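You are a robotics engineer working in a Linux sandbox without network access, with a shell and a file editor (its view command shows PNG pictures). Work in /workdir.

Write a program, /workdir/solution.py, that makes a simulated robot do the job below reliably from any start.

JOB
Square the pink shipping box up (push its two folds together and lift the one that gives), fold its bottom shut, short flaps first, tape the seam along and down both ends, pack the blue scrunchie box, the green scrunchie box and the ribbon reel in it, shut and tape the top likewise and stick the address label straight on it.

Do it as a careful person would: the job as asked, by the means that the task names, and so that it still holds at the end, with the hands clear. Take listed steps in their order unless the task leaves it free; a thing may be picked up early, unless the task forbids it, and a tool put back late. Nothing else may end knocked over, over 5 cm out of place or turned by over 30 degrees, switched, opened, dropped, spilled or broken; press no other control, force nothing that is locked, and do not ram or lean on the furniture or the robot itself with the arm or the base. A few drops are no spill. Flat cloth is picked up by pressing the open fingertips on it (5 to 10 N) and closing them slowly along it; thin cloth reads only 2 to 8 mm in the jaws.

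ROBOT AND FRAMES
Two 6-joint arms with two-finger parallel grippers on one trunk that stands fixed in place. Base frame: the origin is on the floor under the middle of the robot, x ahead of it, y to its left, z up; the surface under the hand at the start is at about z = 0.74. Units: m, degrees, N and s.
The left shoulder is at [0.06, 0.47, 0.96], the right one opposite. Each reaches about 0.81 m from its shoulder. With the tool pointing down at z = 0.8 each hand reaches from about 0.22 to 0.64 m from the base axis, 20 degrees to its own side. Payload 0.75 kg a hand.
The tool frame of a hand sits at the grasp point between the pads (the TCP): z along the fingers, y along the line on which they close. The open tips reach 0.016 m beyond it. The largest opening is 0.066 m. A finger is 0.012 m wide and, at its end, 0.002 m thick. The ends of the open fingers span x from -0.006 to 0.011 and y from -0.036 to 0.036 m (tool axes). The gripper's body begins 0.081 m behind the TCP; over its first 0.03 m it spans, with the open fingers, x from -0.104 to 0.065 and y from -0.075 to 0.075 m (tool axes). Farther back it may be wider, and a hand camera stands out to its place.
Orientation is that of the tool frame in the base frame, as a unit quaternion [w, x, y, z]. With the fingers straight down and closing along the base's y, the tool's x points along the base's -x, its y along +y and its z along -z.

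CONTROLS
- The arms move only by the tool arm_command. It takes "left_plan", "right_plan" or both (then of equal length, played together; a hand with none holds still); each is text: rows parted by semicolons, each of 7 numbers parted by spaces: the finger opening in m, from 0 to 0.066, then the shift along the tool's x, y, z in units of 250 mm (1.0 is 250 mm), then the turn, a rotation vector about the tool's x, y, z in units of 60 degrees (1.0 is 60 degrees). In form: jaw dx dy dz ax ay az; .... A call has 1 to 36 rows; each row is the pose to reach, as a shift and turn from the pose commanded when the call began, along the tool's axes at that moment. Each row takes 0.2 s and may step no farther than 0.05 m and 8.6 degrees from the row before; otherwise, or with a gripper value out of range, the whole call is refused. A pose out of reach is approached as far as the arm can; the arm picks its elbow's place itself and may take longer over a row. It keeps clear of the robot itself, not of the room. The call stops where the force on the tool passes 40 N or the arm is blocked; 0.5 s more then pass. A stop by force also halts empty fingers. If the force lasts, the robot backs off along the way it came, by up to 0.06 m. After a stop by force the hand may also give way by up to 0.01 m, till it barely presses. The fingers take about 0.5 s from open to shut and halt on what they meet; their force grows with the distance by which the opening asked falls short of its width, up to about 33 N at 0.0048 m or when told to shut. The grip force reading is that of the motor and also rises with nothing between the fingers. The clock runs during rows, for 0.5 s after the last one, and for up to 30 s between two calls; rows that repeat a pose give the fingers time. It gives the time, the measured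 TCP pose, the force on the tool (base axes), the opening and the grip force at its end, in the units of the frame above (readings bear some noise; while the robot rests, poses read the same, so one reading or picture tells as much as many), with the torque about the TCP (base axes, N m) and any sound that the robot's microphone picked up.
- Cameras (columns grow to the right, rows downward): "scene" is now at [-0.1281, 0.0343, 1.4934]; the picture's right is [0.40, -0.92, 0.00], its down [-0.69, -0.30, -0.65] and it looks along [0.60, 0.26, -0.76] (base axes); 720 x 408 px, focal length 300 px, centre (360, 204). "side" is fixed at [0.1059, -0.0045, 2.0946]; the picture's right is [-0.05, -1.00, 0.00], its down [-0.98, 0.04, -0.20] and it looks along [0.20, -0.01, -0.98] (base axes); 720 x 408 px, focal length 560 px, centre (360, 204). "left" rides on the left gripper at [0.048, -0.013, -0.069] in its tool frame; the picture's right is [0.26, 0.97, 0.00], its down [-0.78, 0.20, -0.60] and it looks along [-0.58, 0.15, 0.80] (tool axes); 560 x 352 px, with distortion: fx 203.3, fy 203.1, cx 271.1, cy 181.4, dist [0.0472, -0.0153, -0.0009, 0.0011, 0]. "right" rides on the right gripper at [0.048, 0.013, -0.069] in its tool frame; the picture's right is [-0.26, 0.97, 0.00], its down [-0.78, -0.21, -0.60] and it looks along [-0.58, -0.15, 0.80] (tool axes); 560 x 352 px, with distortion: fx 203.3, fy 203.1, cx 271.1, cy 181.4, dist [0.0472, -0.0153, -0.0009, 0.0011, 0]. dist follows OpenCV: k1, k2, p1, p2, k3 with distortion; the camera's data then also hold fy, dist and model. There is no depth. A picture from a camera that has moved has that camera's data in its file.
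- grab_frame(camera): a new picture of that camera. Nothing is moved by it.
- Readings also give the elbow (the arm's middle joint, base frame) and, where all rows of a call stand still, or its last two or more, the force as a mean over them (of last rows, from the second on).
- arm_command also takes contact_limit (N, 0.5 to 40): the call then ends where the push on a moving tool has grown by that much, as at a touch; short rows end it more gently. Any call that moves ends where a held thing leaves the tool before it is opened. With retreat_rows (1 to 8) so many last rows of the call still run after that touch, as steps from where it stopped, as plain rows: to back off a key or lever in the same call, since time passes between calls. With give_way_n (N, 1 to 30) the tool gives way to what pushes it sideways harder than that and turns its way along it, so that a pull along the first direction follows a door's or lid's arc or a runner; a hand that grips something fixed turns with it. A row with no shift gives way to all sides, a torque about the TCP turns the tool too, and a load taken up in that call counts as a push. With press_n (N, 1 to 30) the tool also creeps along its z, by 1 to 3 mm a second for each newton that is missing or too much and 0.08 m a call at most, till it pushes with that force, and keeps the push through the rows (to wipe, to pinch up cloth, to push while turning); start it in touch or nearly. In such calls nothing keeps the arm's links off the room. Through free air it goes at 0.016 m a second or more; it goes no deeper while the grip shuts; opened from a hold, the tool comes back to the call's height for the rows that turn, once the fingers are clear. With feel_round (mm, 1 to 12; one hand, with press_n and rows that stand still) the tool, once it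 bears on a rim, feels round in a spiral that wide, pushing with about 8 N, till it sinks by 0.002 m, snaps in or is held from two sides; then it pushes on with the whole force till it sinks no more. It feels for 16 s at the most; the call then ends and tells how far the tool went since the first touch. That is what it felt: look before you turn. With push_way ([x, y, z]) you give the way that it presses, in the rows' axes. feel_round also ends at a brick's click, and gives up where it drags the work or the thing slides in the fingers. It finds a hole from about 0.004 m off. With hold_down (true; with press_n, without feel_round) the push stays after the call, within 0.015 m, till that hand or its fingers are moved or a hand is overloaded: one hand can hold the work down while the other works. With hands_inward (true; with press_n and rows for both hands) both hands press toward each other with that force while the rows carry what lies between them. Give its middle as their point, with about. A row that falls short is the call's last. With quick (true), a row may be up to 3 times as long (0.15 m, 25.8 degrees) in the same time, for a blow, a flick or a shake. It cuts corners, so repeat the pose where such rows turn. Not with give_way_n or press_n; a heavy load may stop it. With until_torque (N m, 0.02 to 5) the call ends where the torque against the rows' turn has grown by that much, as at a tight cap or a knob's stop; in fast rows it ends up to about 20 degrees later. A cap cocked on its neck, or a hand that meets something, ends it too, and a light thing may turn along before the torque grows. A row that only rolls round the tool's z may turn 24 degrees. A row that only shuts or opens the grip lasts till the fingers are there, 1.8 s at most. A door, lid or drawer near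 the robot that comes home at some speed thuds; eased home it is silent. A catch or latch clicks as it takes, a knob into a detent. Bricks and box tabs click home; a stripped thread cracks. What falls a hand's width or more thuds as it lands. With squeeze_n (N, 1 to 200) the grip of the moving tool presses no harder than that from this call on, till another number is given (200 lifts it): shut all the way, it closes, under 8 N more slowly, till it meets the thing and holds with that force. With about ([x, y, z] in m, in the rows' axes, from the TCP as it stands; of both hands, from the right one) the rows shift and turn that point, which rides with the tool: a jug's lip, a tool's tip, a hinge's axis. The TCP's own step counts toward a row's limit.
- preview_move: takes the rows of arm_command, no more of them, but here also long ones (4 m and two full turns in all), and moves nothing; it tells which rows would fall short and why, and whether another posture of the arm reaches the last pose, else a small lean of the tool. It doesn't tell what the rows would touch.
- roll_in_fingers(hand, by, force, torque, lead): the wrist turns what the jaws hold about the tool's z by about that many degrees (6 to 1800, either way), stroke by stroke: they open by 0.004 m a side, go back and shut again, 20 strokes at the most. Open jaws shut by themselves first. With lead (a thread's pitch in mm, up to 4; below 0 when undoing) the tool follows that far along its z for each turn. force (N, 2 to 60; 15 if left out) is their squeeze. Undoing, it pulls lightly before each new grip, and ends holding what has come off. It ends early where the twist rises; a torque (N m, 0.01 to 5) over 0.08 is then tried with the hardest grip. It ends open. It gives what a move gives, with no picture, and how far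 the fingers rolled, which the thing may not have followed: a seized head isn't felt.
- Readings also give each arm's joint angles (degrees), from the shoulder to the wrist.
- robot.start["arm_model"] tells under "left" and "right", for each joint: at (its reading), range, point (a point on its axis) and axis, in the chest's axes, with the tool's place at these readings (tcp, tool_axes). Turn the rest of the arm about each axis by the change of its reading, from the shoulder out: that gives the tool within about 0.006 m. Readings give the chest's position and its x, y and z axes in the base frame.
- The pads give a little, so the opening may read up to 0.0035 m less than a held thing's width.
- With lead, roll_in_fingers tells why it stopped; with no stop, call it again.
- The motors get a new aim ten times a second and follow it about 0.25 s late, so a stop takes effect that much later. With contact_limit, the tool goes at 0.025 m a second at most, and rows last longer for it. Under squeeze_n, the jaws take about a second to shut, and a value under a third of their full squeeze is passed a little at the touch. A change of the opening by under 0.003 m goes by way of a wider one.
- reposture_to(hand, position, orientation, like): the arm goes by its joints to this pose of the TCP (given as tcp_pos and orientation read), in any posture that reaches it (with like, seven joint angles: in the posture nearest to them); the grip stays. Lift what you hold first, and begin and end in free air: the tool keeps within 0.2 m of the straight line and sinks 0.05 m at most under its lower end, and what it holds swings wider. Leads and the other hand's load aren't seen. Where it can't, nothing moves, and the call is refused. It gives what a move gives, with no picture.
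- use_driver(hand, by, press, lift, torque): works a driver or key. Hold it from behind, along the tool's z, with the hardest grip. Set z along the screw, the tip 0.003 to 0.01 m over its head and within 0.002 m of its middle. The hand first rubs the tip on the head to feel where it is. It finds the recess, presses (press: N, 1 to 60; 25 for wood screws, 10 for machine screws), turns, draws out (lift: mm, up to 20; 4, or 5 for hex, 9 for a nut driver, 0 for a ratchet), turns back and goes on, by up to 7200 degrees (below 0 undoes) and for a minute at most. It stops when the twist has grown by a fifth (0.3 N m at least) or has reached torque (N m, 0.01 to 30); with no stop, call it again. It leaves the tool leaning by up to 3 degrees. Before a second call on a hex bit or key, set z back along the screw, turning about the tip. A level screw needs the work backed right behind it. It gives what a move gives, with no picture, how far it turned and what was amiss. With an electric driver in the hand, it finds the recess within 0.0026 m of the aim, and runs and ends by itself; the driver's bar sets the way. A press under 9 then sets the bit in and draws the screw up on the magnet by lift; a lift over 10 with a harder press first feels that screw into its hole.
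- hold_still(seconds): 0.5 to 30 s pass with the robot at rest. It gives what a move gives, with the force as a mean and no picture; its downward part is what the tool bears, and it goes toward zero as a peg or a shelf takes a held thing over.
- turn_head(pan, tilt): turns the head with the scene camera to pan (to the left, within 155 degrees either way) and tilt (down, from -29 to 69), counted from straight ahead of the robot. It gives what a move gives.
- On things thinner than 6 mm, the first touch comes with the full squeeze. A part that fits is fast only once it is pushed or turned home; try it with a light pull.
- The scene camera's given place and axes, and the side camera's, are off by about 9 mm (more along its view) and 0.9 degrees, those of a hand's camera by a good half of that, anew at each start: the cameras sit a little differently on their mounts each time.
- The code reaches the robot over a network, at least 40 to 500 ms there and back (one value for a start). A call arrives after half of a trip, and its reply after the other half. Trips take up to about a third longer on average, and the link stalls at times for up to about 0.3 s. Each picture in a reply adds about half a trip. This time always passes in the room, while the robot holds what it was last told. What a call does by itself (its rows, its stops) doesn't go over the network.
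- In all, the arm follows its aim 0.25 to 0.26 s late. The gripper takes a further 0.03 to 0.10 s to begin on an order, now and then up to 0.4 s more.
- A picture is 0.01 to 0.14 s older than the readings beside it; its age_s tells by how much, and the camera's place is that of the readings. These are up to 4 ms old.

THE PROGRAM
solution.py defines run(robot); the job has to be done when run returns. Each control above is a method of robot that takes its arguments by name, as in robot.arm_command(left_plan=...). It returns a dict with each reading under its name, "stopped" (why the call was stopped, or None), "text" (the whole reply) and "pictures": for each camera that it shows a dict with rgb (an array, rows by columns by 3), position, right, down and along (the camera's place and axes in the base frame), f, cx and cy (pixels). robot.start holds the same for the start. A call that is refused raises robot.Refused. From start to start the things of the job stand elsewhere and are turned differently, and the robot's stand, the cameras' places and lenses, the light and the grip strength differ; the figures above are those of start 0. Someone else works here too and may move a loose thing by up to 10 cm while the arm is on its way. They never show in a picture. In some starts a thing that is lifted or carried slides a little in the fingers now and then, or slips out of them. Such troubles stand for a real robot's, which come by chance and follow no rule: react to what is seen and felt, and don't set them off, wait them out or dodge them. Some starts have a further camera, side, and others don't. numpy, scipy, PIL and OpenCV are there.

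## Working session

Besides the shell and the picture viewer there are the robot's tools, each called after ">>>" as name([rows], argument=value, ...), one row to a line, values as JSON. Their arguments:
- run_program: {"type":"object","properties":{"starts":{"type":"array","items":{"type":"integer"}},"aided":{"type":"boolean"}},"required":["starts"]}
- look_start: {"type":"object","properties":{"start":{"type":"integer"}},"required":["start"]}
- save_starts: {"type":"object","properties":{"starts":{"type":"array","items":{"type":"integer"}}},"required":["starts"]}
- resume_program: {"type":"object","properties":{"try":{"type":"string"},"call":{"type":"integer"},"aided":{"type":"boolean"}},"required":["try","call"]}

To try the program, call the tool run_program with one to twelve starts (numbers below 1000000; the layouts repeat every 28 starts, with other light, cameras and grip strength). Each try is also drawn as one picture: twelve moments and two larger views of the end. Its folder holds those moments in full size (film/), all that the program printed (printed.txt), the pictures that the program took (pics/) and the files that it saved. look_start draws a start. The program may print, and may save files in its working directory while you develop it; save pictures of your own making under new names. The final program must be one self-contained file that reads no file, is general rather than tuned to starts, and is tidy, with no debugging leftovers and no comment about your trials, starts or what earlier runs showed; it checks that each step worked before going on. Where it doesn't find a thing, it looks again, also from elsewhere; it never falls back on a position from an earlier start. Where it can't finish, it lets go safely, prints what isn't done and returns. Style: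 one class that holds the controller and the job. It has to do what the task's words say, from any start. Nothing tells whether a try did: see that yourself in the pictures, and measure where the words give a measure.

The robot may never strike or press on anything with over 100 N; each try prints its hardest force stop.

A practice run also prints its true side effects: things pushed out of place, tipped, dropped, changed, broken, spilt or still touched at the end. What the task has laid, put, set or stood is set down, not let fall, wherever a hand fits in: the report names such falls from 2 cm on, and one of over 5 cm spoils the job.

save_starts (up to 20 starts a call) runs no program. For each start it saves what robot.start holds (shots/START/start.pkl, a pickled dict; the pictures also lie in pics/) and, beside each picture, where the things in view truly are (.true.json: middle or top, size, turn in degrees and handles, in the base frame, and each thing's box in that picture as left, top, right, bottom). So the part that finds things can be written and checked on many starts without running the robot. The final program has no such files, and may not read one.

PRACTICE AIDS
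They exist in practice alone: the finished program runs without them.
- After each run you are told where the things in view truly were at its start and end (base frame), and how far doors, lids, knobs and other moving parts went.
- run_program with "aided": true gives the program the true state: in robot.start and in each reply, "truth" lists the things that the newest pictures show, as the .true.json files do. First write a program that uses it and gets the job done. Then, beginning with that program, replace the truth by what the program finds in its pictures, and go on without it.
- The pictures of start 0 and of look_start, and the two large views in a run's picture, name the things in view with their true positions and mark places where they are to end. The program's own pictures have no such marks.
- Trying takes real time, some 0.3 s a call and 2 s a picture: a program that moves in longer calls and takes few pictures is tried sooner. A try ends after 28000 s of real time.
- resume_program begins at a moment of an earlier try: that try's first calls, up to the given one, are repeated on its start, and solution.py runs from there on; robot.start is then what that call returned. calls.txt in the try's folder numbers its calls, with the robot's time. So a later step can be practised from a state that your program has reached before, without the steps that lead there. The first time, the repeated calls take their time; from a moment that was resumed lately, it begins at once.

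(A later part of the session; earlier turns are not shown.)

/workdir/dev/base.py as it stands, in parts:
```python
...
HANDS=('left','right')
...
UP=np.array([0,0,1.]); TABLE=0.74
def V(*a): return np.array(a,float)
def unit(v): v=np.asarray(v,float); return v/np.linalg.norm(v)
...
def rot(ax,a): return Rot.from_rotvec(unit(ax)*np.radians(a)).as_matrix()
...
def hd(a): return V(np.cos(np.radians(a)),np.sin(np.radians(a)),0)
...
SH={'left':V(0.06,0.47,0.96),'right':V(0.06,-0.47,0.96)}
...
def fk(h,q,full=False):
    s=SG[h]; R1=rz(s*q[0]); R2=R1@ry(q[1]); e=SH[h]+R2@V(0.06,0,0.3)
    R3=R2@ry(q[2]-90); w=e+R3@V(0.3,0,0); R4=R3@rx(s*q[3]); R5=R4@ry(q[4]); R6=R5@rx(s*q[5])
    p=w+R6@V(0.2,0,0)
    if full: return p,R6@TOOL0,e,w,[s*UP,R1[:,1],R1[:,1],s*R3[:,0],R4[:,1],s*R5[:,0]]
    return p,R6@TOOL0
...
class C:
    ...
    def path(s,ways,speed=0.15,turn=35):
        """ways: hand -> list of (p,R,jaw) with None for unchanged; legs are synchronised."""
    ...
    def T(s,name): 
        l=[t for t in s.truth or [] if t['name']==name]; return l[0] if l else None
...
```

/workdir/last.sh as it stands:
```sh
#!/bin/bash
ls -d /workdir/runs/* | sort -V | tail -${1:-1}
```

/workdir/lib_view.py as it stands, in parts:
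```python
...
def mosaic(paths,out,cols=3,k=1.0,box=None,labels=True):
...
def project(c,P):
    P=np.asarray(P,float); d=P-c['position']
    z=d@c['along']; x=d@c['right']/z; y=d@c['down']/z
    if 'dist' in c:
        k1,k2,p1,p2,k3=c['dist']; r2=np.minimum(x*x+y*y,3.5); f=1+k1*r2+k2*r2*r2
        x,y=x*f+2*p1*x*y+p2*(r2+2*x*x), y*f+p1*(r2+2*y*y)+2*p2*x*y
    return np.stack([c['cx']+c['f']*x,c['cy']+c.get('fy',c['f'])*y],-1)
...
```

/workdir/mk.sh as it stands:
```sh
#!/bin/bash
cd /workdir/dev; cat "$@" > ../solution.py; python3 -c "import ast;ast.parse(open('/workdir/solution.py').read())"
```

```bash
cd /workdir; for d in $(./last.sh 2); do tail -n 2 $d/log.txt | cut -c1-200; ls -l --time-style=full-iso $d/solution.py $d/log.txt; grep -c refused $d/log.txt; done; python3 -c "
from lib_view import *
L=sorted(glob.glob('$d/pics/*left.png'))[1::3];R=sorted(glob.glob('$d/pics/*right.png'))[1::3]
mosaic(L+R,'tmp/a.png',4,0.6)"
```

```text
t=90.7 repost r cmd [0.300 -0.470 1.080] err [3.8 1.9 -4.8] [0.0 0.9 0.6] F [8.9 1.1 4.6] w 0.0660 q 0 -21 108 0 94 -0  
real 130.80952429771423
-rw-r--r-- 1 agent agent 5097 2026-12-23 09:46:03.624408155 +0000 /workdir/runs/007_start3/log.txt
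-rw-r--r-- 1 agent agent 8710 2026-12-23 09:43:51.727788239 +0000 /workdir/runs/007_start3/solution.py
0
t=95.4 repost r cmd [0.300 -0.470 1.080] err [2.3 1.1 -6.1] [0.3 1.7 0.0] F [8.5 1.2 5.0] w 0.0661 q 0 -21 109 0 94 0  
real 134.02450799942017
-rw-r--r-- 1 agent agent 5099 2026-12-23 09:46:04.752408104 +0000 /workdir/runs/007_start10/log.txt
-rw-r--r-- 1 agent agent 8710 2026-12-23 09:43:49.275040969 +0000 /workdir/runs/007_start10/solution.py
0
```

View /workdir/tmp/a.png

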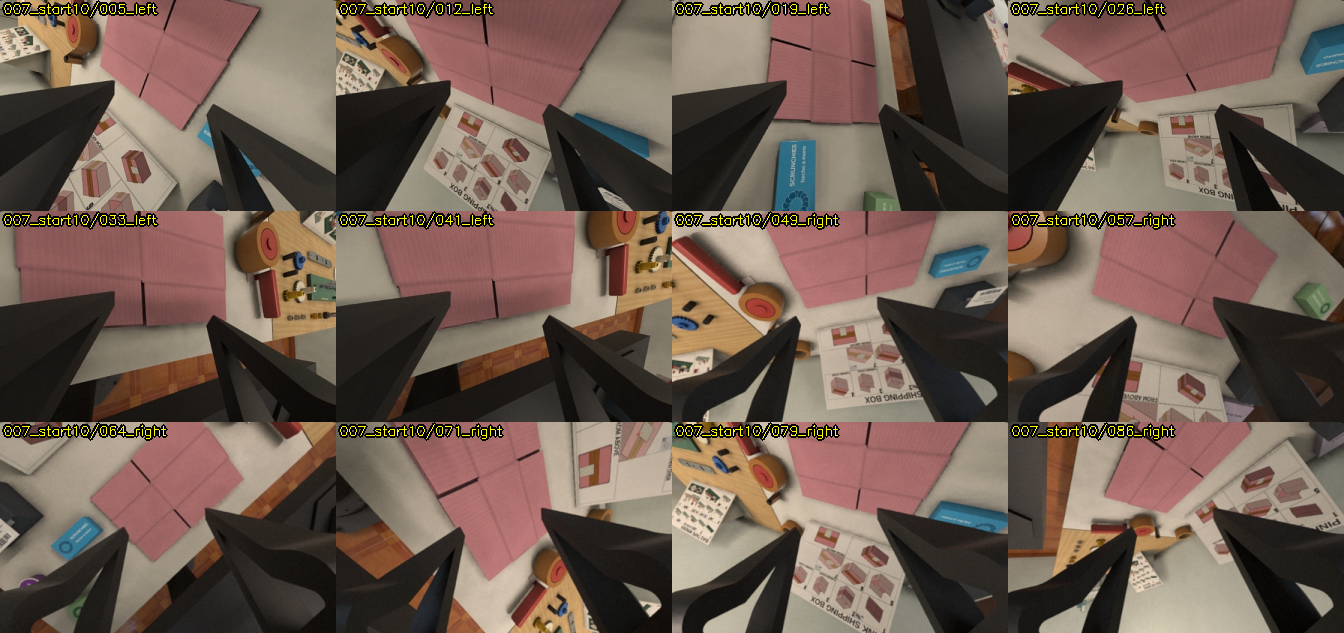

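```bash
cd /workdir
cd dev; python3 - <<'E'
from base import *
import pickle,builtins
print=builtins.print
np.set_printoptions(precision=2,suppress=True,linewidth=150)
for s in (3,10):
    rec,tr=pickle.load(open(f'../runs/007_start{s}/cal.pkl','rb'))
    for h in HANDS:
        R=[r for r in rec if r['h']==h]
        E=np.array([r['q']-r['qcmd'] for r in R]); D=np.array([r['qcmd']-r['qprev'] for r in R])
        print(s,h)
        for j in range(6):
            m=np.abs(D[:,j])>2
            print('  j',j,'pos %.2f sd %.2f  neg %.2f sd %.2f'%(E[m&(D[:,j]>0),j].mean(),E[m&(D[:,j]>0),j].std(),E[m&(D[:,j]<0),j].mean(),E[m&(D[:,j]<0),j].std()))
E
```

```text
3 left
  j 0 pos -0.20 sd 0.06  neg 0.18 sd 0.06
  j 1 pos 0.23 sd 0.13  neg 2.57 sd 0.30
  j 2 pos -0.32 sd 0.22  neg 0.84 sd 0.34
  j 3 pos -0.31 sd 0.24  neg 0.42 sd 0.12
  j 4 pos -0.45 sd 0.31  neg 0.42 sd 0.19
  j 5 pos -0.23 sd 0.18  neg 0.24 sd 0.22
3 right
  j 0 pos -0.21 sd 0.09  neg 0.26 sd 0.06
  j 1 pos 0.25 sd 0.11  neg 2.29 sd 0.35
  j 2 pos -0.33 sd 0.15  neg 0.94 sd 0.13
  j 3 pos -0.45 sd 0.16  neg 0.20 sd 0.41
  j 4 pos -0.39 sd 0.15  neg 0.32 sd 0.17
  j 5 pos -0.29 sd 0.15  neg 0.32 sd 0.25
10 left
  j 0 pos -0.11 sd 0.06  neg 0.13 sd 0.05
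  j 1 pos 0.50 sd 0.19  neg 2.98 sd 0.20
  j 2 pos -0.33 sd 0.13  neg 0.74 sd 0.39
  j 3 pos -0.13 sd 0.28  neg 0.27 sd 0.28
  j 4 pos -0.24 sd 0.32  neg 0.45 sd 0.13
  j 5 pos -0.28 sd 0.25  neg 0.11 sd 0.21
10 right
  j 0 pos -0.25 sd 0.10  neg 0.24 sd 0.06
  j 1 pos 0.13 sd 0.16  neg 1.87 sd 0.52
  j 2 pos -0.22 sd 0.09  neg 0.83 sd 0.13
  j 3 pos -0.30 sd 0.17  neg 0.33 sd 0.16
  j 4 pos -0.40 sd 0.18  neg 0.29 sd 0.14
  j 5 pos -0.27 sd 0.20  neg 0.23 sd 0.14
```

```bash
cd /workdir/dev; cat > calfit.py <<'E'
import sys; sys.path.insert(0,'/workdir')
from base import *
from lib_view import *
import builtins; print=builtins.print
from scipy.optimize import least_squares
from scipy.ndimage import map_coordinates, gaussian_filter
np.set_printoptions(precision=2,suppress=True,linewidth=150)
def model(b):
    e=hd(b['yaw']); n=np.cross(UP,e); A=V(*b['centre'][:2],0)-0.105*e
    P=lambda s,t,z:A+s*e+t*n+z*UP
    segs=[]
    for sg in(1,-1):
        segs+=[(P(0.16,sg*0.123,0.7525),P(0.35,sg*0.123,0.7525),sg*n),
               (P(0.01,sg*0.1215,0.7455),P(0.14,sg*0.1215,0.747),sg*n),
               (P(0.003,sg*0.055,0.747),P(0.003,sg*0.115,0.747),-e),(P(0.357,sg*0.055,0.7525),P(0.357,sg*0.115,0.7525),e)]
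    segs+=[(P(0,-0.04,0.747),P(0,0.04,0.747),-e),(P(0.36,-0.04,0.7525),P(0.36,0.04,0.7525),e)]
    pts=[];dirs=[];outs=[]
    for a,bb,o in segs:
        for t in np.linspace(0,1,int(np.linalg.norm(bb-a)/0.006)): pts.append(a+t*(bb-a));dirs.append(unit(bb-a));outs.append(o)
    slots=np.array([P(0.15,sg*t,0.752) for sg in(1,-1) for t in np.linspace(0.055,0.112,10)])
    return np.array(pts),np.array(dirs),np.array(outs),slots,n,e
def moved(c,x):
    R=Rot.from_rotvec(x[3:]).as_matrix(); d=dict(c)
    for k in('right','down','along'): d[k]=R@c[k]
    d['position']=c['position']+x[:3]; return d
def fit(c,b):
    im=gaussian_filter(c['rgb'].astype(float),(0.7,0.7,0)); S=im.sum(2)+30
    pk=(im[...,0]-im[...,1])/S; lum=im.mean(2)
    pts,dirs,outs,slots,n,e=model(b); x=np.zeros(6)
    pinkv=np.median(pk[(pk>0.06)&(im[...,2]>im[...,1]*0.95)&(lum>60)])
    ispink=(np.abs(pk-pinkv)<0.4*pinkv)&(im[...,2]>0.9*im[...,1])
    for w in(35,25,12,6,4):
        cc=moved(c,x); uv=project(cc,pts); t=project(cc,pts+0.001*dirs)-uv; t/=np.linalg.norm(t,axis=1,keepdims=True)
        N=np.stack([t[:,1],-t[:,0]],1); N*=np.sign(((project(cc,pts+0.001*outs)-uv)*N).sum(1))[:,None]
        O=[];ss=np.arange(-w-4,w+4.1,0.5)
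        for i in range(len(pts)):
            L=uv[i]+ss[:,None]*N[i]
            ok=(L[:,0]>1)&(L[:,0]<558)&(L[:,1]>1)&(L[:,1]<350)
            if ok.sum()<20: continue
            g=lambda I:map_coordinates(I.astype(float),[L[:,1],L[:,0]],order=1,mode='nearest')
            p=g(ispink); l=g(lum); pp=g(pk*S)
            best=None
            for k in range(8,len(ss)-8):
                if ok[k-8] and ok[k+8] and p[k-8:k-3].mean()>0.9 and p[k+5:k+9].mean()<0.1 and l[k+8]>0.55*l[k-6]:
                    sc=pp[k-1]-pp[k+1]
                    if best is None or sc>best[0]: best=(sc,k)
            if best: O.append((pts[i],L[best[1]],N[i]))
        if w<=12:
            us=project(cc,slots); t=project(cc,slots+0.001*n)-us; t/=np.linalg.norm(t,axis=1,keepdims=True); M=np.stack([t[:,1],-t[:,0]],1)
            for i in range(len(slots)):
                L=us[i]+ss[:,None]*M[i]
                if L.min()<1 or L[:,0].max()>558 or L[:,1].max()>350: continue
                p=map_coordinates(ispink.astype(float),[L[:,1],L[:,0]],order=1); l=map_coordinates(lum,[L[:,1],L[:,0]],order=1)
                if p[:3].mean()>0.9 and p[-3:].mean()>0.9 and l.min()<0.6*l[0]:
                    wt=np.maximum(0,0.8*l[0]-l); O.append((slots[i],(L*wt[:,None]).sum(0)/wt.sum(),M[i]))
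        if len(O)<20: return None
        Pm,U,Nn=map(np.array,zip(*O))
        f=lambda x:np.r_[((project(moved(c,x),Pm)-U)*Nn).sum(1),x[:3]/(0.01 if w>12 else 0.03),x[3:]/0.1]
        r=least_squares(f,x,loss='soft_l1',f_scale=max(0.5,w/10)); x=r.x
    cov=np.linalg.inv(r.jac.T@r.jac)
    return x,np.sqrt(np.diag(cov)),np.median(np.abs(r.fun[:-6])),(Pm,U,Nn)
if __name__=='__main__':
  out={}
  for s in (3,10):
    rec,tr=pickle.load(open(f'../runs/007_start{s}/cal.pkl','rb')); b=[t for t in tr if t['name']=='pink shipping box'][0]
    for r in rec:
        o=fit(r['pic'],b); r['fit']=o
        if o is None: print('fail'); continue
        x,sd,med,O=o; h=r['h']; p,R=fk(h,r['q']); Re=Rot.from_rotvec(x[3:]).as_matrix()
        dt=r['pic']['position']+x[:3]+Re@(p-r['pic']['position'])-p
        print(s,h[0],'q',np.round(r['q']).astype(int),'tcp',dt*1e3,'rot(tool)',np.degrees(R.T@x[3:]),'sd %.1f med %.2f'%(sd[:3].max()*1e3,med))
        r['pic']={k:v for k,v in r['pic'].items() if k!='rgb'}
    out[s]=rec
  pickle.dump(out,open('../tmp/calfit.pkl','wb'))
E
python3 calfit.py | sed 's/  */ /g' | awk 'NR%2==0'
```

```text
3 l q [29 45 60 41 80 -9] tcp [ 2.4 -4.79 -4.31] rot(tool) [ 2.21 -1.2 -1.68] sd 1.3 med 0.06
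3 l q [53 35 57 6 78 53] tcp [ 4.38 0.81 -8.66] rot(tool) [ 1.48 1.14 -1.82] sd 2.7 med 0.04
3 l q [ 57 26 65 3 75 103] tcp [ 7.85 2.07 -9.96] rot(tool) [-0.26 1.7 -2.06] sd 3.4 med 0.07
3 l q [ 61 14 111 -12 21 118] tcp [13.42 4.14 -8.46] rot(tool) [-0.25 0.73 -3.46] sd 1.2 med 0.13
3 l q [ 72 1 120 -46 34 -17] tcp [ 9.27 -0.72 -12.8 ] rot(tool) [ 1.12 -0.27 -2.72] sd 2.0 med 0.03
3 l q [ 77 30 71 -33 72 -22] tcp [ 9.84 2.79 -14.05] rot(tool) [ 1.85 -0.89 -1.91] sd 2.1 med 0.17
3 l q [ 74 16 103 -45 41 -76] tcp [ 7.59 2.31 -11.6 ] rot(tool) [ 0.98 -0.99 -2.31] sd 1.1 med 0.05
3 l q [ 87 34 76 -50 72 -62] tcp [ 11.45 4.1 -11.91] rot(tool) [ 1.61 -1.47 -1.38] sd 1.2 med 0.07
3 l q [ 55 22 85 2 50 -144] tcp [ 0.5 -0.08 -9.9 ] rot(tool) [-0.25 -0.19 -2.64] sd 2.5 med 0.04
3 r q [26 28 71 27 85 -1] tcp [7.36 1.95 4.15] rot(tool) [-2.75 0.23 1.24] sd 3.0 med 0.05
3 r q [28 34 73 31 79 60] tcp [ 8.6 -3.56 1.8 ] rot(tool) [-0.87 2.28 1.38] sd 2.0 med 0.07
3 r q [ 25 49 46 35 95 158] tcp [-2.44 -9.3 5.19] rot(tool) [2.44 0.78 0.44] sd 2.0 med 0.14
3 r q [ 22 18 100 44 59 155] tcp [ 0.35 -5.38 1.76] rot(tool) [2.72 0.5 2.29] sd 3.5 med 0.05
3 r q [ 69 12 104 -29 49 161] tcp [ 9.32 27.12 -4.84] rot(tool) [ 4.06 -8.27 0.13] sd 12.1 med 0.38
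3 r q [ 73 2 118 -42 43 -90] tcp [ 4.5 -14.1 -7.76] rot(tool) [-1.1 -2.06 2.79] sd 1.4 med 0.09
3 r q [ 63 14 105 -27 42 -117] tcp [ 1.84 -12.68 -6.23] rot(tool) [-0.45 -1.97 2.98] sd 1.8 med 0.09
3 r q [ 22 10 94 28 68 -95] tcp [0.17 2.98 2.84] rot(tool) [-0.32 -3.28 2.05] sd 2.2 med 0.02
3 r q [ 40 29 66 12 78 -154] tcp [ 0.51 -6.56 0.41] rot(tool) [ 2.09 -2.5 1.58] sd 3.1 med 0.01
10 l q [40 50 46 43 70 63] tcp [ -2.15 -11.12 -15.13] rot(tool) [ 1.07 -0.48 2.08] sd 2.1 med 0.03
10 l q [66 35 77 -9 35 63] tcp [ 4.62 -9.51 -11.15] rot(tool) [ 1.45 -0.23 2.34] sd 2.7 med 0.14
10 l q [ 44 46 70 61 46 100] tcp [ -2.28 -11.69 -13.37] rot(tool) [ 1.34 -0.23 2.24] sd 1.5 med 0.14
10 l q [ 69 42 66 -14 40 124] tcp [ 7.74 -8.05 -10.84] rot(tool) [0.65 1.23 1.83] sd 1.1 med 0.43
10 l q [ 69 58 30 -14 68 34] tcp [ 4.8 -9.6 -11.7] rot(tool) [ 0.53 -0.97 2. ] sd 1.0 med 0.10
10 l q [ 61 50 46 1 54 -49] tcp [ -0.3 -12.32 -13.83] rot(tool) [-1.29 -0.5 2.16] sd 1.4 med 0.03
10 l q [ 78 51 46 -34 62 -93] tcp [ 4.57 -8.4 -11.53] rot(tool) [-1.13 0.37 2.45] sd 1.1 med 0.05
10 l q [ 69 45 54 -15 52 -120] tcp [ 0.92 -9.5 -12.97] rot(tool) [-0.68 1.27 2.4 ] sd 1.6 med 0.04
10 l q [ 48 48 41 24 66 -123] tcp [ -1.65 -11.24 -14.73] rot(tool) [-0.77 0.83 2.3 ] sd 2.4 med 0.04
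10 r q [ 23 -22 143 23 34 16] tcp [-7.19 1.91 -9.58] rot(tool) [ 3.5 1.25 -6.36] sd 0.9 med 0.03
10 r q [ 17 33 65 16 97 -22] tcp [-8.53 -7.09 -4.88] rot(tool) [ 5.73 3.4 -0.79] sd 1.9 med 0.15
10 r q [ 72 40 72 -40 94 -91] tcp [16.28 8.37 14.49] rot(tool) [-0.28 6.22 -1.66] sd 1.1 med 0.15
10 r q [ 48 51 38 -14 110 -158] tcp [12.83 3.33 0.42] rot(tool) [-5.29 1.46 0.3 ] sd 2.1 med 0.15
10 r q [ 61 -5 138 -53 34 -157] tcp [ 9.36 19.1 3.21] rot(tool) [-1.97 0.36 -6.69] sd 2.1 med 0.41
10 r q [ 28 -38 150 5 33 -44] tcp [ 3.39 -6.91 -9.76] rot(tool) [ 1.09 2.68 -6.14] sd 1.7 med 0.45
10 r q [ 36 29 59 -1 103 37] tcp [-2.83 -0.96 -1.21] rot(tool) [ 5.67 -2.14 -0.61] sd 2.6 med 0.07
10 r q [ 73 5 99 -27 82 120] tcp [10.2 10.16 2.24] rot(tool) [-1.37 -4.49 -3.13] sd 2.0 med 0.02
10 r q [ 22 26 61 15 100 121] tcp [-1.07 9.34 -7. ] rot(tool) [-2.36 -5.76 -0.74] sd 5.3 med 0.06
```

```bash
cd /workdir/dev; cat > calfit2.py <<'E'
from calfit import *
D=pickle.load(open('../tmp/calfit.pkl','rb'))
def grav(h,q):
    p,R,e,w,ax=fk(h,q,True); g=V(0,0,-9.81)
    ms=[(0.79,SH[h]+0.65*(e-SH[h]),1),(0.32,e+0.35*(w-e),2),(0.41,e+0.85*(w-e),3),(0.4,w+0.05*R[:,2],4),(0.4,w+0.11*R[:,2]-0.01*R[:,0],5)]
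    o=[SH[h],SH[h],e,w,w,w]
    return np.array([sum(m*np.cross(c-o[j],g)@ax[j] for m,c,k in ms if k>=j) for j in range(6)])
def truecam(r,x,use):
    h=r['h']; q=r['q']; c=r['pic']; p,R=fk(h,q); tau=r['tau']
    dq=x[0:6]+use[0]*x[6:12]*tau+use[1]*x[12:18]*np.tanh(tau/0.05)+use[2]*x[18:24]*np.sign(r['qcmd']-r['qprev'])
    p2,R2=fk(h,q+dq); Rm=Rot.from_rotvec(x[27:30],degrees=True).as_matrix()
    d=dict(c); T=R2@Rm@R.T
    for k in('right','down','along'): d[k]=T@c[k]
    d['position']=p2+R2@(R.T@(c['position']-p)+x[24:27]*1e-3)+x[30:33]*1e-3*use[3]
    return d
for s,rec in D.items():
  for h in HANDS:
    R=[r for r in rec if r['h']==h and r['fit'] and r['fit'][2]<0.2 and r['fit'][1][:3].max()<0.005]
    for r in R: r['tau']=grav(h,r['q'])
    if s==3: print(h,'tau',R[0]['tau'],R[5]['tau'])
    for use in((0,0,0,0),(1,0,0,0),(1,1,0,0),(1,1,1,1)):
        def f(x):
            o=[]
            for r in R:
                P,U,N=r['fit'][3]; o.append(0.3*((project(truecam(r,x,use),P)-U)*N).sum(1))
            return np.concatenate(o+[x[:6]/3,x[6:12]/V(1,1,1,3,3,3),x[12:24]/0.5,x[24:27]/3,x[27:30]/0.4,x[30:33]/3])
        sol=least_squares(f,np.zeros(33),loss='soft_l1',f_scale=0.3); x=sol.x
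        print(s,h[0],len(R),use,'med %.2f p90 %.2f px'%tuple(np.percentile(np.abs(sol.fun[:-33])/0.3,[50,90])),'off',x[:6],'mount',x[24:30])
        if use[0]: print('       comp',x[6:12],'play',x[12:18] if use[1] else '',x[18:24] if use[2] else '',x[30:33] if use[3] else '')
E
python3 calfit2.py | sed 's/  */ /g'
```

```text
left tau [ 0. 7.47 3.8 -0.27 0.08 0.02] [0. 7.54 3.86 0.01 0.15 0.01]
3 l 16 (0, 0, 0, 0) med 0.28 p90 0.99 px off [-0.95 -0.72 0.76 1.7 -0.22 0.44] mount [-3.2 1.04 12.98 0.41 -0.07 -0.01]
3 l 16 (1, 0, 0, 0) med 0.30 p90 0.95 px off [-0.95 -0.79 0.9 1.7 -0.21 0.44] mount [-3.21 1.14 12.61 0.43 -0.06 -0.01]
 comp [-0. 0.02 -0.05 -0.14 0. 1.41] play 
3 l 16 (1, 1, 0, 0) med 0.29 p90 0.93 px off [-0.95 -0.75 0.79 1.7 -0.2 0.44] mount [-3.35 1.07 12.57 0.41 -0.04 -0.01]
 comp [-0. 0.02 -0.03 -0.1 0.17 0.25] play [-0. -0.02 0.02 -0.01 -0.03 0.18] 
3 l 16 (1, 1, 1, 1) med 0.27 p90 0.87 px off [-0.57 -0.7 0.67 1.7 -0.19 0.81] mount [-3.48 1.46 12.55 0.52 -0.01 -0.01]
 comp [-0. 0.02 -0.01 -0.05 0.11 0.28] play [ 0. -0.02 0.02 -0.02 -0.03 0.31] [ 0.01 0. 0.01 0.01 -0. -0.1 ] [3.4 2.29 0.35]
right tau [ 0. 7.01 3.72 -0.2 0.06 0.01] [ 0. 8.88 3.56 -0.35 -0.13 -0.02]
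3 r 16 (0, 0, 0, 0) med 0.38 p90 1.08 px off [-1.5 -0.41 0.07 2.54 1.15 -0.18] mount [-5.1 4.07 4.64 0.42 -0.43 -0.05]
3 r 16 (1, 0, 0, 0) med 0.33 p90 1.02 px off [-1.44 0.3 0.25 2.45 1.28 -0.11] mount [-5.42 3.89 2.49 0.38 -0.33 -0.03]
 comp [ 0. -0.03 -0.17 -0.57 -0.12 -0.44] play 
3 r 16 (1, 1, 0, 0) med 0.32 p90 1.01 px off [-1.44 0.32 0.19 2.45 1.28 -0.11] mount [-5.34 3.88 2.45 0.39 -0.35 -0.03]
 comp [ 0. -0.03 -0.15 -0.51 -0.22 -0.17] play [-0. 0.01 0.01 -0.02 0.02 -0.09] 
3 r 16 (1, 1, 1, 1) med 0.31 p90 0.89 px off [-1.32 -0.1 0.17 2.53 1.19 -0.04] mount [-5.67 3.61 1.9 0.36 -0.25 -0.02]
 comp [-0. 0.01 -0.05 0.2 -0.03 -0.2 ] play [-0. -0. 0. -0.11 -0.01 -0.13] [-0.04 -0.02 0.02 0.01 0.02 0.03] [2.48 0.52 0.42]
10 l 13 (0, 0, 0, 0) med 0.34 p90 1.04 px off [ 0.35 -0.2 0.44 -0.51 -1.22 -1.75] mount [-2.59 0.83 15.68 0.3 0.22 0. ]
10 l 13 (1, 0, 0, 0) med 0.35 p90 1.05 px off [ 0.34 -0.33 0.55 -0.49 -1.21 -1.77] mount [-2.55 0.78 15.44 0.29 0.23 -0. ]
 comp [-0. 0.02 -0.03 -0.1 -0.23 0.53] play 
10 l 13 (1, 1, 0, 0) med 0.35 p90 1.03 px off [ 0.34 -0.31 0.59 -0.49 -1.22 -1.78] mount [-2.59 0.83 15.34 0.29 0.24 0. ]
 comp [ 0. 0.02 -0.05 -0.05 -0.29 0.14] play [ 0. -0.01 0.01 -0.02 0.02 0.08] 
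10 l 13 (1, 1, 1, 1) med 0.24 p90 0.77 px off [ 0.64 0.97 -0.29 -0.5 -1.44 -1.51] mount [-3.25 1.05 21.13 0.36 0.29 0. ]
 comp [-0. -0.07 0.04 -0.03 0.01 0.23] play [ 0. 0.02 -0.01 -0. -0.01 0.19] [ 0.02 0.02 0.02 0.07 -0.01 -0.11] [0.85 7.48 5.39]
10 r 13 (0, 0, 0, 0) med 0.82 p90 2.00 px off [ 1.69 -0.28 0.09 -5.51 0.57 -0.66] mount [6.78 0.28 5.7 0.26 0.41 0. ]
10 r 13 (1, 0, 0, 0) med 0.49 p90 1.39 px off [ 1.55 2.22 -0.35 -5.39 0.83 -0.66] mount [ 7.84 0.78 1.92 0.36 0.27 -0.01]
 comp [-0. -0.17 -0.17 -1.23 -0.98 3.86] play 
10 r 13 (1, 1, 0, 0) med 0.50 p90 1.36 px off [ 1.55 2.17 -0.27 -5.39 0.85 -0.7 ] mount [ 7.5 0.91 1.85 0.38 0.33 -0.01]
 comp [ 0. -0.17 -0.2 -1.32 -1.09 0.28] play [ 0. 0.02 -0.01 0.02 0.03 0.57] 
10 r 13 (1, 1, 1, 1) med 0.33 p90 0.88 px off [ 1.08 0.49 -0.15 -5.43 0.54 -0.97] mount [ 7.13 1.16 0.15 0.43 0.4 -0.03]
 comp [ 0. -0.02 0.17 0.2 -0.76 0.25] play [-0. 0.01 -0. -0.01 0.02 0.28] [-0.03 -0.02 -0.02 -0. -0. -0.09] [4.04 7.33 0.72]
```

```bash
cd /workdir; python3 -c "
from lib_view import *
rows=[]
for s in (3,10):
  r=[]
  for h in ('left','right'):
    I=np.array([cv2.imread(p) for p in sorted(glob.glob(f'runs/007_start{s}/pics/*{h}.png'))]).astype(float).mean(3)
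    m=np.percentile(I,80,axis=0).astype(np.uint8); r.append(cv2.resize(np.clip(m*1.5,0,255).astype(np.uint8),None,fx=1.2,fy=1.2))
  rows.append(np.hstack(r))
cv2.imwrite('tmp/a.png',np.vstack(rows))
"
```

```text
(no output)
```

View /workdir/tmp/a.png

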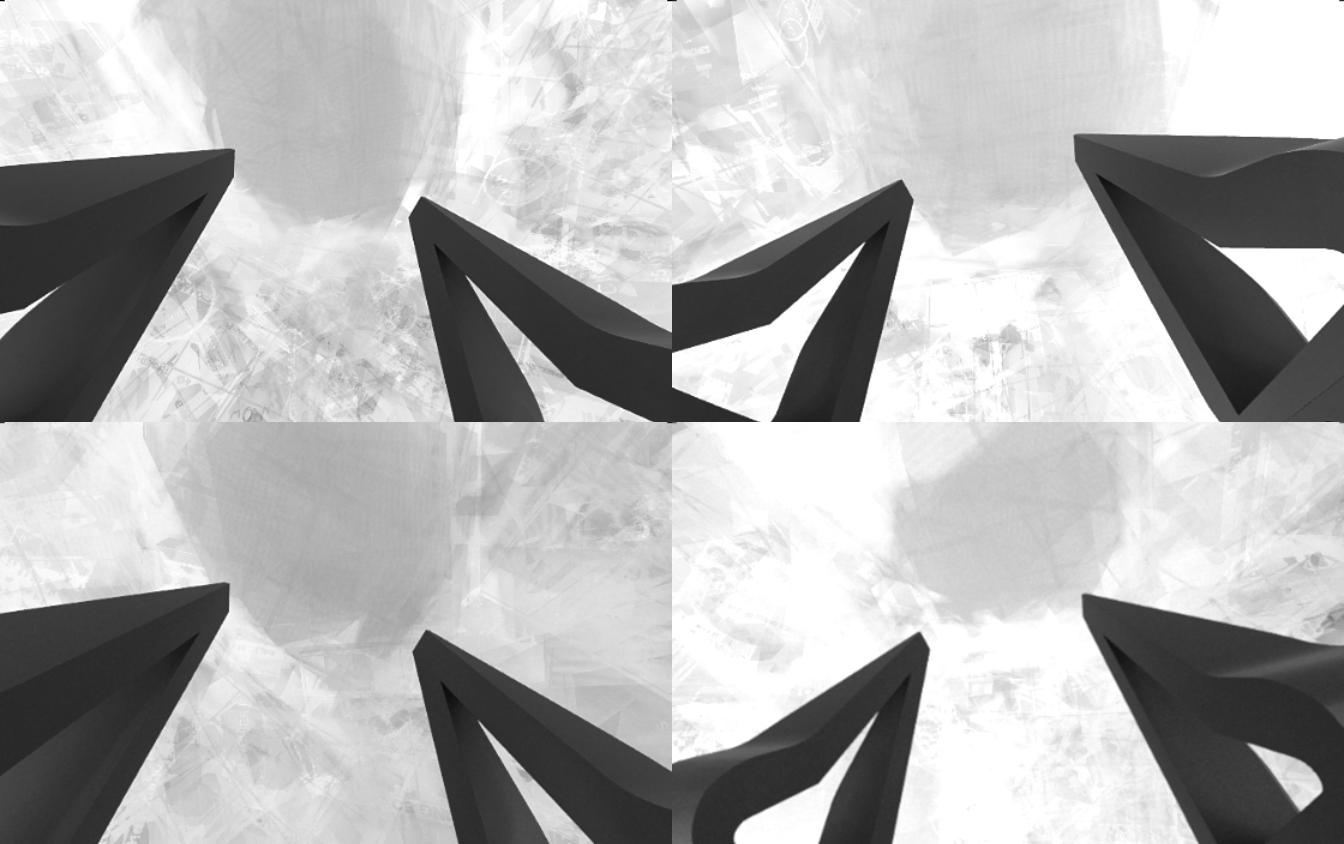

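```bash
cd /workdir/dev; cat > calfit3.py <<'E'
from calfit import *
D=pickle.load(open('../tmp/calfit.pkl','rb'))
def truecam(r,x):
    h=r['h']; q=r['q']; c=r['pic']; p,R=fk(h,q)
    p2,R2=fk(h,q+x[:6]); Rm=Rot.from_rotvec(x[9:12],degrees=True).as_matrix()
    d=dict(c); T=R2@Rm@R.T
    for k in('right','down','along'): d[k]=T@c[k]
    d['position']=p2+R2@(R.T@(c['position']-p)+x[6:9]*1e-3)
    return d,p2,R2
sets=[]
for s,rec in D.items():
  for h in HANDS:
    R=[r for r in rec if r['h']==h and r['fit'] and r['fit'][2]<0.2 and r['fit'][1][:3].max()<0.005]
    I=np.array([cv2.imread(p) for p in sorted(glob.glob(f'../runs/007_start{s}/pics/*{h}.png'))]).astype(float).mean(3)
    m=cv2.resize(np.percentile(I,80,axis=0),None,fx=4,fy=4,interpolation=cv2.INTER_LINEAR)
    cs=cv2.findContours((m<85).astype(np.uint8),cv2.RETR_EXTERNAL,cv2.CHAIN_APPROX_NONE)[0]
    pts=(np.vstack([c[:,0] for c in cs if len(c)>500])+0.5)/4-0.5
    pts=pts[(pts[:,0]>90)&(pts[:,0]<450)&(pts[:,1]<345)][::8]
    sets.append((s,h,R,pts))
def segs(g,sg):
    xa,xb,t,a,b,cc=g
    T1=V(xa,sg*0.033,0.016); T2=V(xb,sg*0.033,0.016); T3=V(xb,sg*(0.033+t),0.016)
    return [(T1+0.045*V(a,0,-1),T1),(T1,T2),(T2,T3),(T3,T3+0.025*V(b,sg*cc,-1))]
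def fres(c,p,R,pts,g):
    d=ray(c,pts); best=np.full(len(pts),99.)
    for sg in(1,-1):
        for a,b in segs(g,sg):
            a=unit(p+R@a-c['position']); b=unit(p+R@b-c['position']); n=unit(np.cross(a,b))
            ins=(np.cross(a,d)@n>-0.01)&(np.cross(d,b)@n>-0.01); r=d@n*203
            best=np.where(ins&(np.abs(r)<np.abs(best)),r,best)
    return best
x=np.r_[np.zeros(48),-0.006,0.006,0.002,-0.25,0.25,0.3,0,0]
x[6:9]=(-3,1,12);x[18:21]=(-5,4,3);x[30:33]=(-2.5,1,15);x[42:45]=(7,0,3)
for w in(12,5,2,1):
    keep=[]
    for k,(s,h,R,pts) in enumerate(sets):
        keep.append(np.abs(fres(*truecam(R[0],x[12*k:12*k+12]),pts,x[48:54]))<w)
    def f(x):
        o=[]
        for k,(s,h,R,pts) in enumerate(sets):
            y=x[12*k:12*k+12]
            for r in R:
                P,U,N=r['fit'][3]; o.append(0.3*((project(truecam(r,y)[0],P)+x[54:56]-U)*N).sum(1))
            o.append(0.5*np.clip(fres(*truecam(R[0],y),pts[keep[k]]-x[54:56],x[48:54]),-2*w,2*w))
            o+=[y[:6]/3,y[6:9]/6,y[9:]/0.4]
        return np.concatenate(o)
    sol=least_squares(f,x,loss='soft_l1',f_scale=0.3,x_scale=np.r_[np.ones(48),[1e-3]*3,[0.02]*3,1,1],max_nfev=12); x=sol.x
    print(w,[k.sum() for k in keep],sol.cost,x[48:51]*1e3,x[51:])
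for k,(s,h,R,pts) in enumerate(sets): print(s,h,list(np.round(x[12*k:12*k+12],2).tolist()))
E
time python3 calfit3.py
```

```text
12 [np.int64(226), np.int64(156), np.int64(226), np.int64(180)] 619.9810309633556 [-4.71  7.15  2.4 ] [-0.24  0.26  0.3   0.18 -0.16]
5 [np.int64(160), np.int64(103), np.int64(191), np.int64(144)] 221.0803429642628 [-2.3   8.02  1.72] [-0.21  0.25  0.3  -0.15  0.96]
2 [np.int64(197), np.int64(144), np.int64(194), np.int64(159)] 209.04758729283847 [-2.16  8.16  1.49] [-0.21  0.25  0.3  -0.17  1.02]
1 [np.int64(161), np.int64(123), np.int64(148), np.int64(115)] 189.74625176205026 [-1.85  9.41 -0.42] [-0.21  0.23  0.33 -0.11  0.74]
3 left [-0.96, -0.69, 0.72, 1.71, -0.2, 0.3, -4.57, 1.45, 12.08, 0.47, 0.01, -0.13]
3 right [-1.51, -0.27, -0.1, 2.56, 1.24, -1.05, -5.64, 1.27, 3.26, -0.0, -0.48, 0.61]
10 left [0.36, -0.35, 0.64, -0.53, -1.3, -1.79, -1.53, 0.5, 16.22, 0.23, -0.12, -0.03]
10 right [1.7, -0.28, 0.07, -5.52, 0.6, -1.14, 5.92, -0.33, 4.97, 0.16, 0.4, 0.48]
real	0m38.052s
user	0m40.451s
sys	0m0.518s
```

```bash
cd /workdir/dev
python3 - <<'E'
from base import *
import pickle,builtins
print=builtins.print
np.set_printoptions(precision=3,suppress=True,linewidth=150)
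def grav(h,q):
    p,R,e,w,ax=fk(h,q,True); g=V(0,0,-9.81)
    ms=[(0.79,SH[h]+0.65*(e-SH[h]),1),(0.32,e+0.35*(w-e),2),(0.41,e+0.85*(w-e),3),(0.4,w+0.05*R[:,2],4),(0.4,w+0.11*R[:,2]-0.01*R[:,0],5)]
    o=[SH[h],SH[h],e,w,w,w]
    return np.array([sum(m*np.cross(c-o[j],g)@ax[j] for m,c,k in ms if k>=j) for j in range(6)])
for s in (3,10):
    rec,tr=pickle.load(open(f'../runs/007_start{s}/cal.pkl','rb'))
    for h in HANDS:
        R=[r for r in rec if r['h']==h]
        E=np.array([r['q']-r['qcmd'] for r in R]); D=np.array([r['qcmd']-r['qprev'] for r in R]); T=np.array([grav(h,r['q']) for r in R])
        for j in (1,2,3,4):
            m=np.abs(D[:,j])>2; sg=np.sign(D[m,j]); t=T[m,j]
            A=np.c_[t,-sg,-sg*np.abs(t)] if j==1 else np.c_[t,-sg]; x=np.linalg.lstsq(A,E[m,j],rcond=None)[0]
            print(s,h[0],j,x,'rms %.2f'%np.std(A@x-E[m,j]),end=' | ')
        print()
E
```

```text
3 l 1 [0.201 0.128 0.156] rms 0.13 | 3 l 2 [0.073 0.575] rms 0.29 | 3 l 3 [0.646 0.289] rms 0.14 | 3 l 4 [0.153 0.423] rms 0.24 | 
3 r 1 [0.204 0.681 0.076] rms 0.14 | 3 r 2 [0.088 0.624] rms 0.14 | 3 r 3 [0.459 0.318] rms 0.27 | 3 r 4 [0.426 0.353] rms 0.14 | 
10 l 1 [0.202 0.642 0.078] rms 0.13 | 10 l 2 [0.053 0.532] rms 0.29 | 10 l 3 [0.786 0.147] rms 0.22 | 10 l 4 [0.513 0.332] rms 0.22 | 
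10 r 1 [0.199 0.872 0.054] rms 0.15 | 10 r 2 [0.086 0.529] rms 0.13 | 10 r 3 [0.458 0.265] rms 0.14 | 10 r 4 [0.928 0.245] rms 0.12 | 
```

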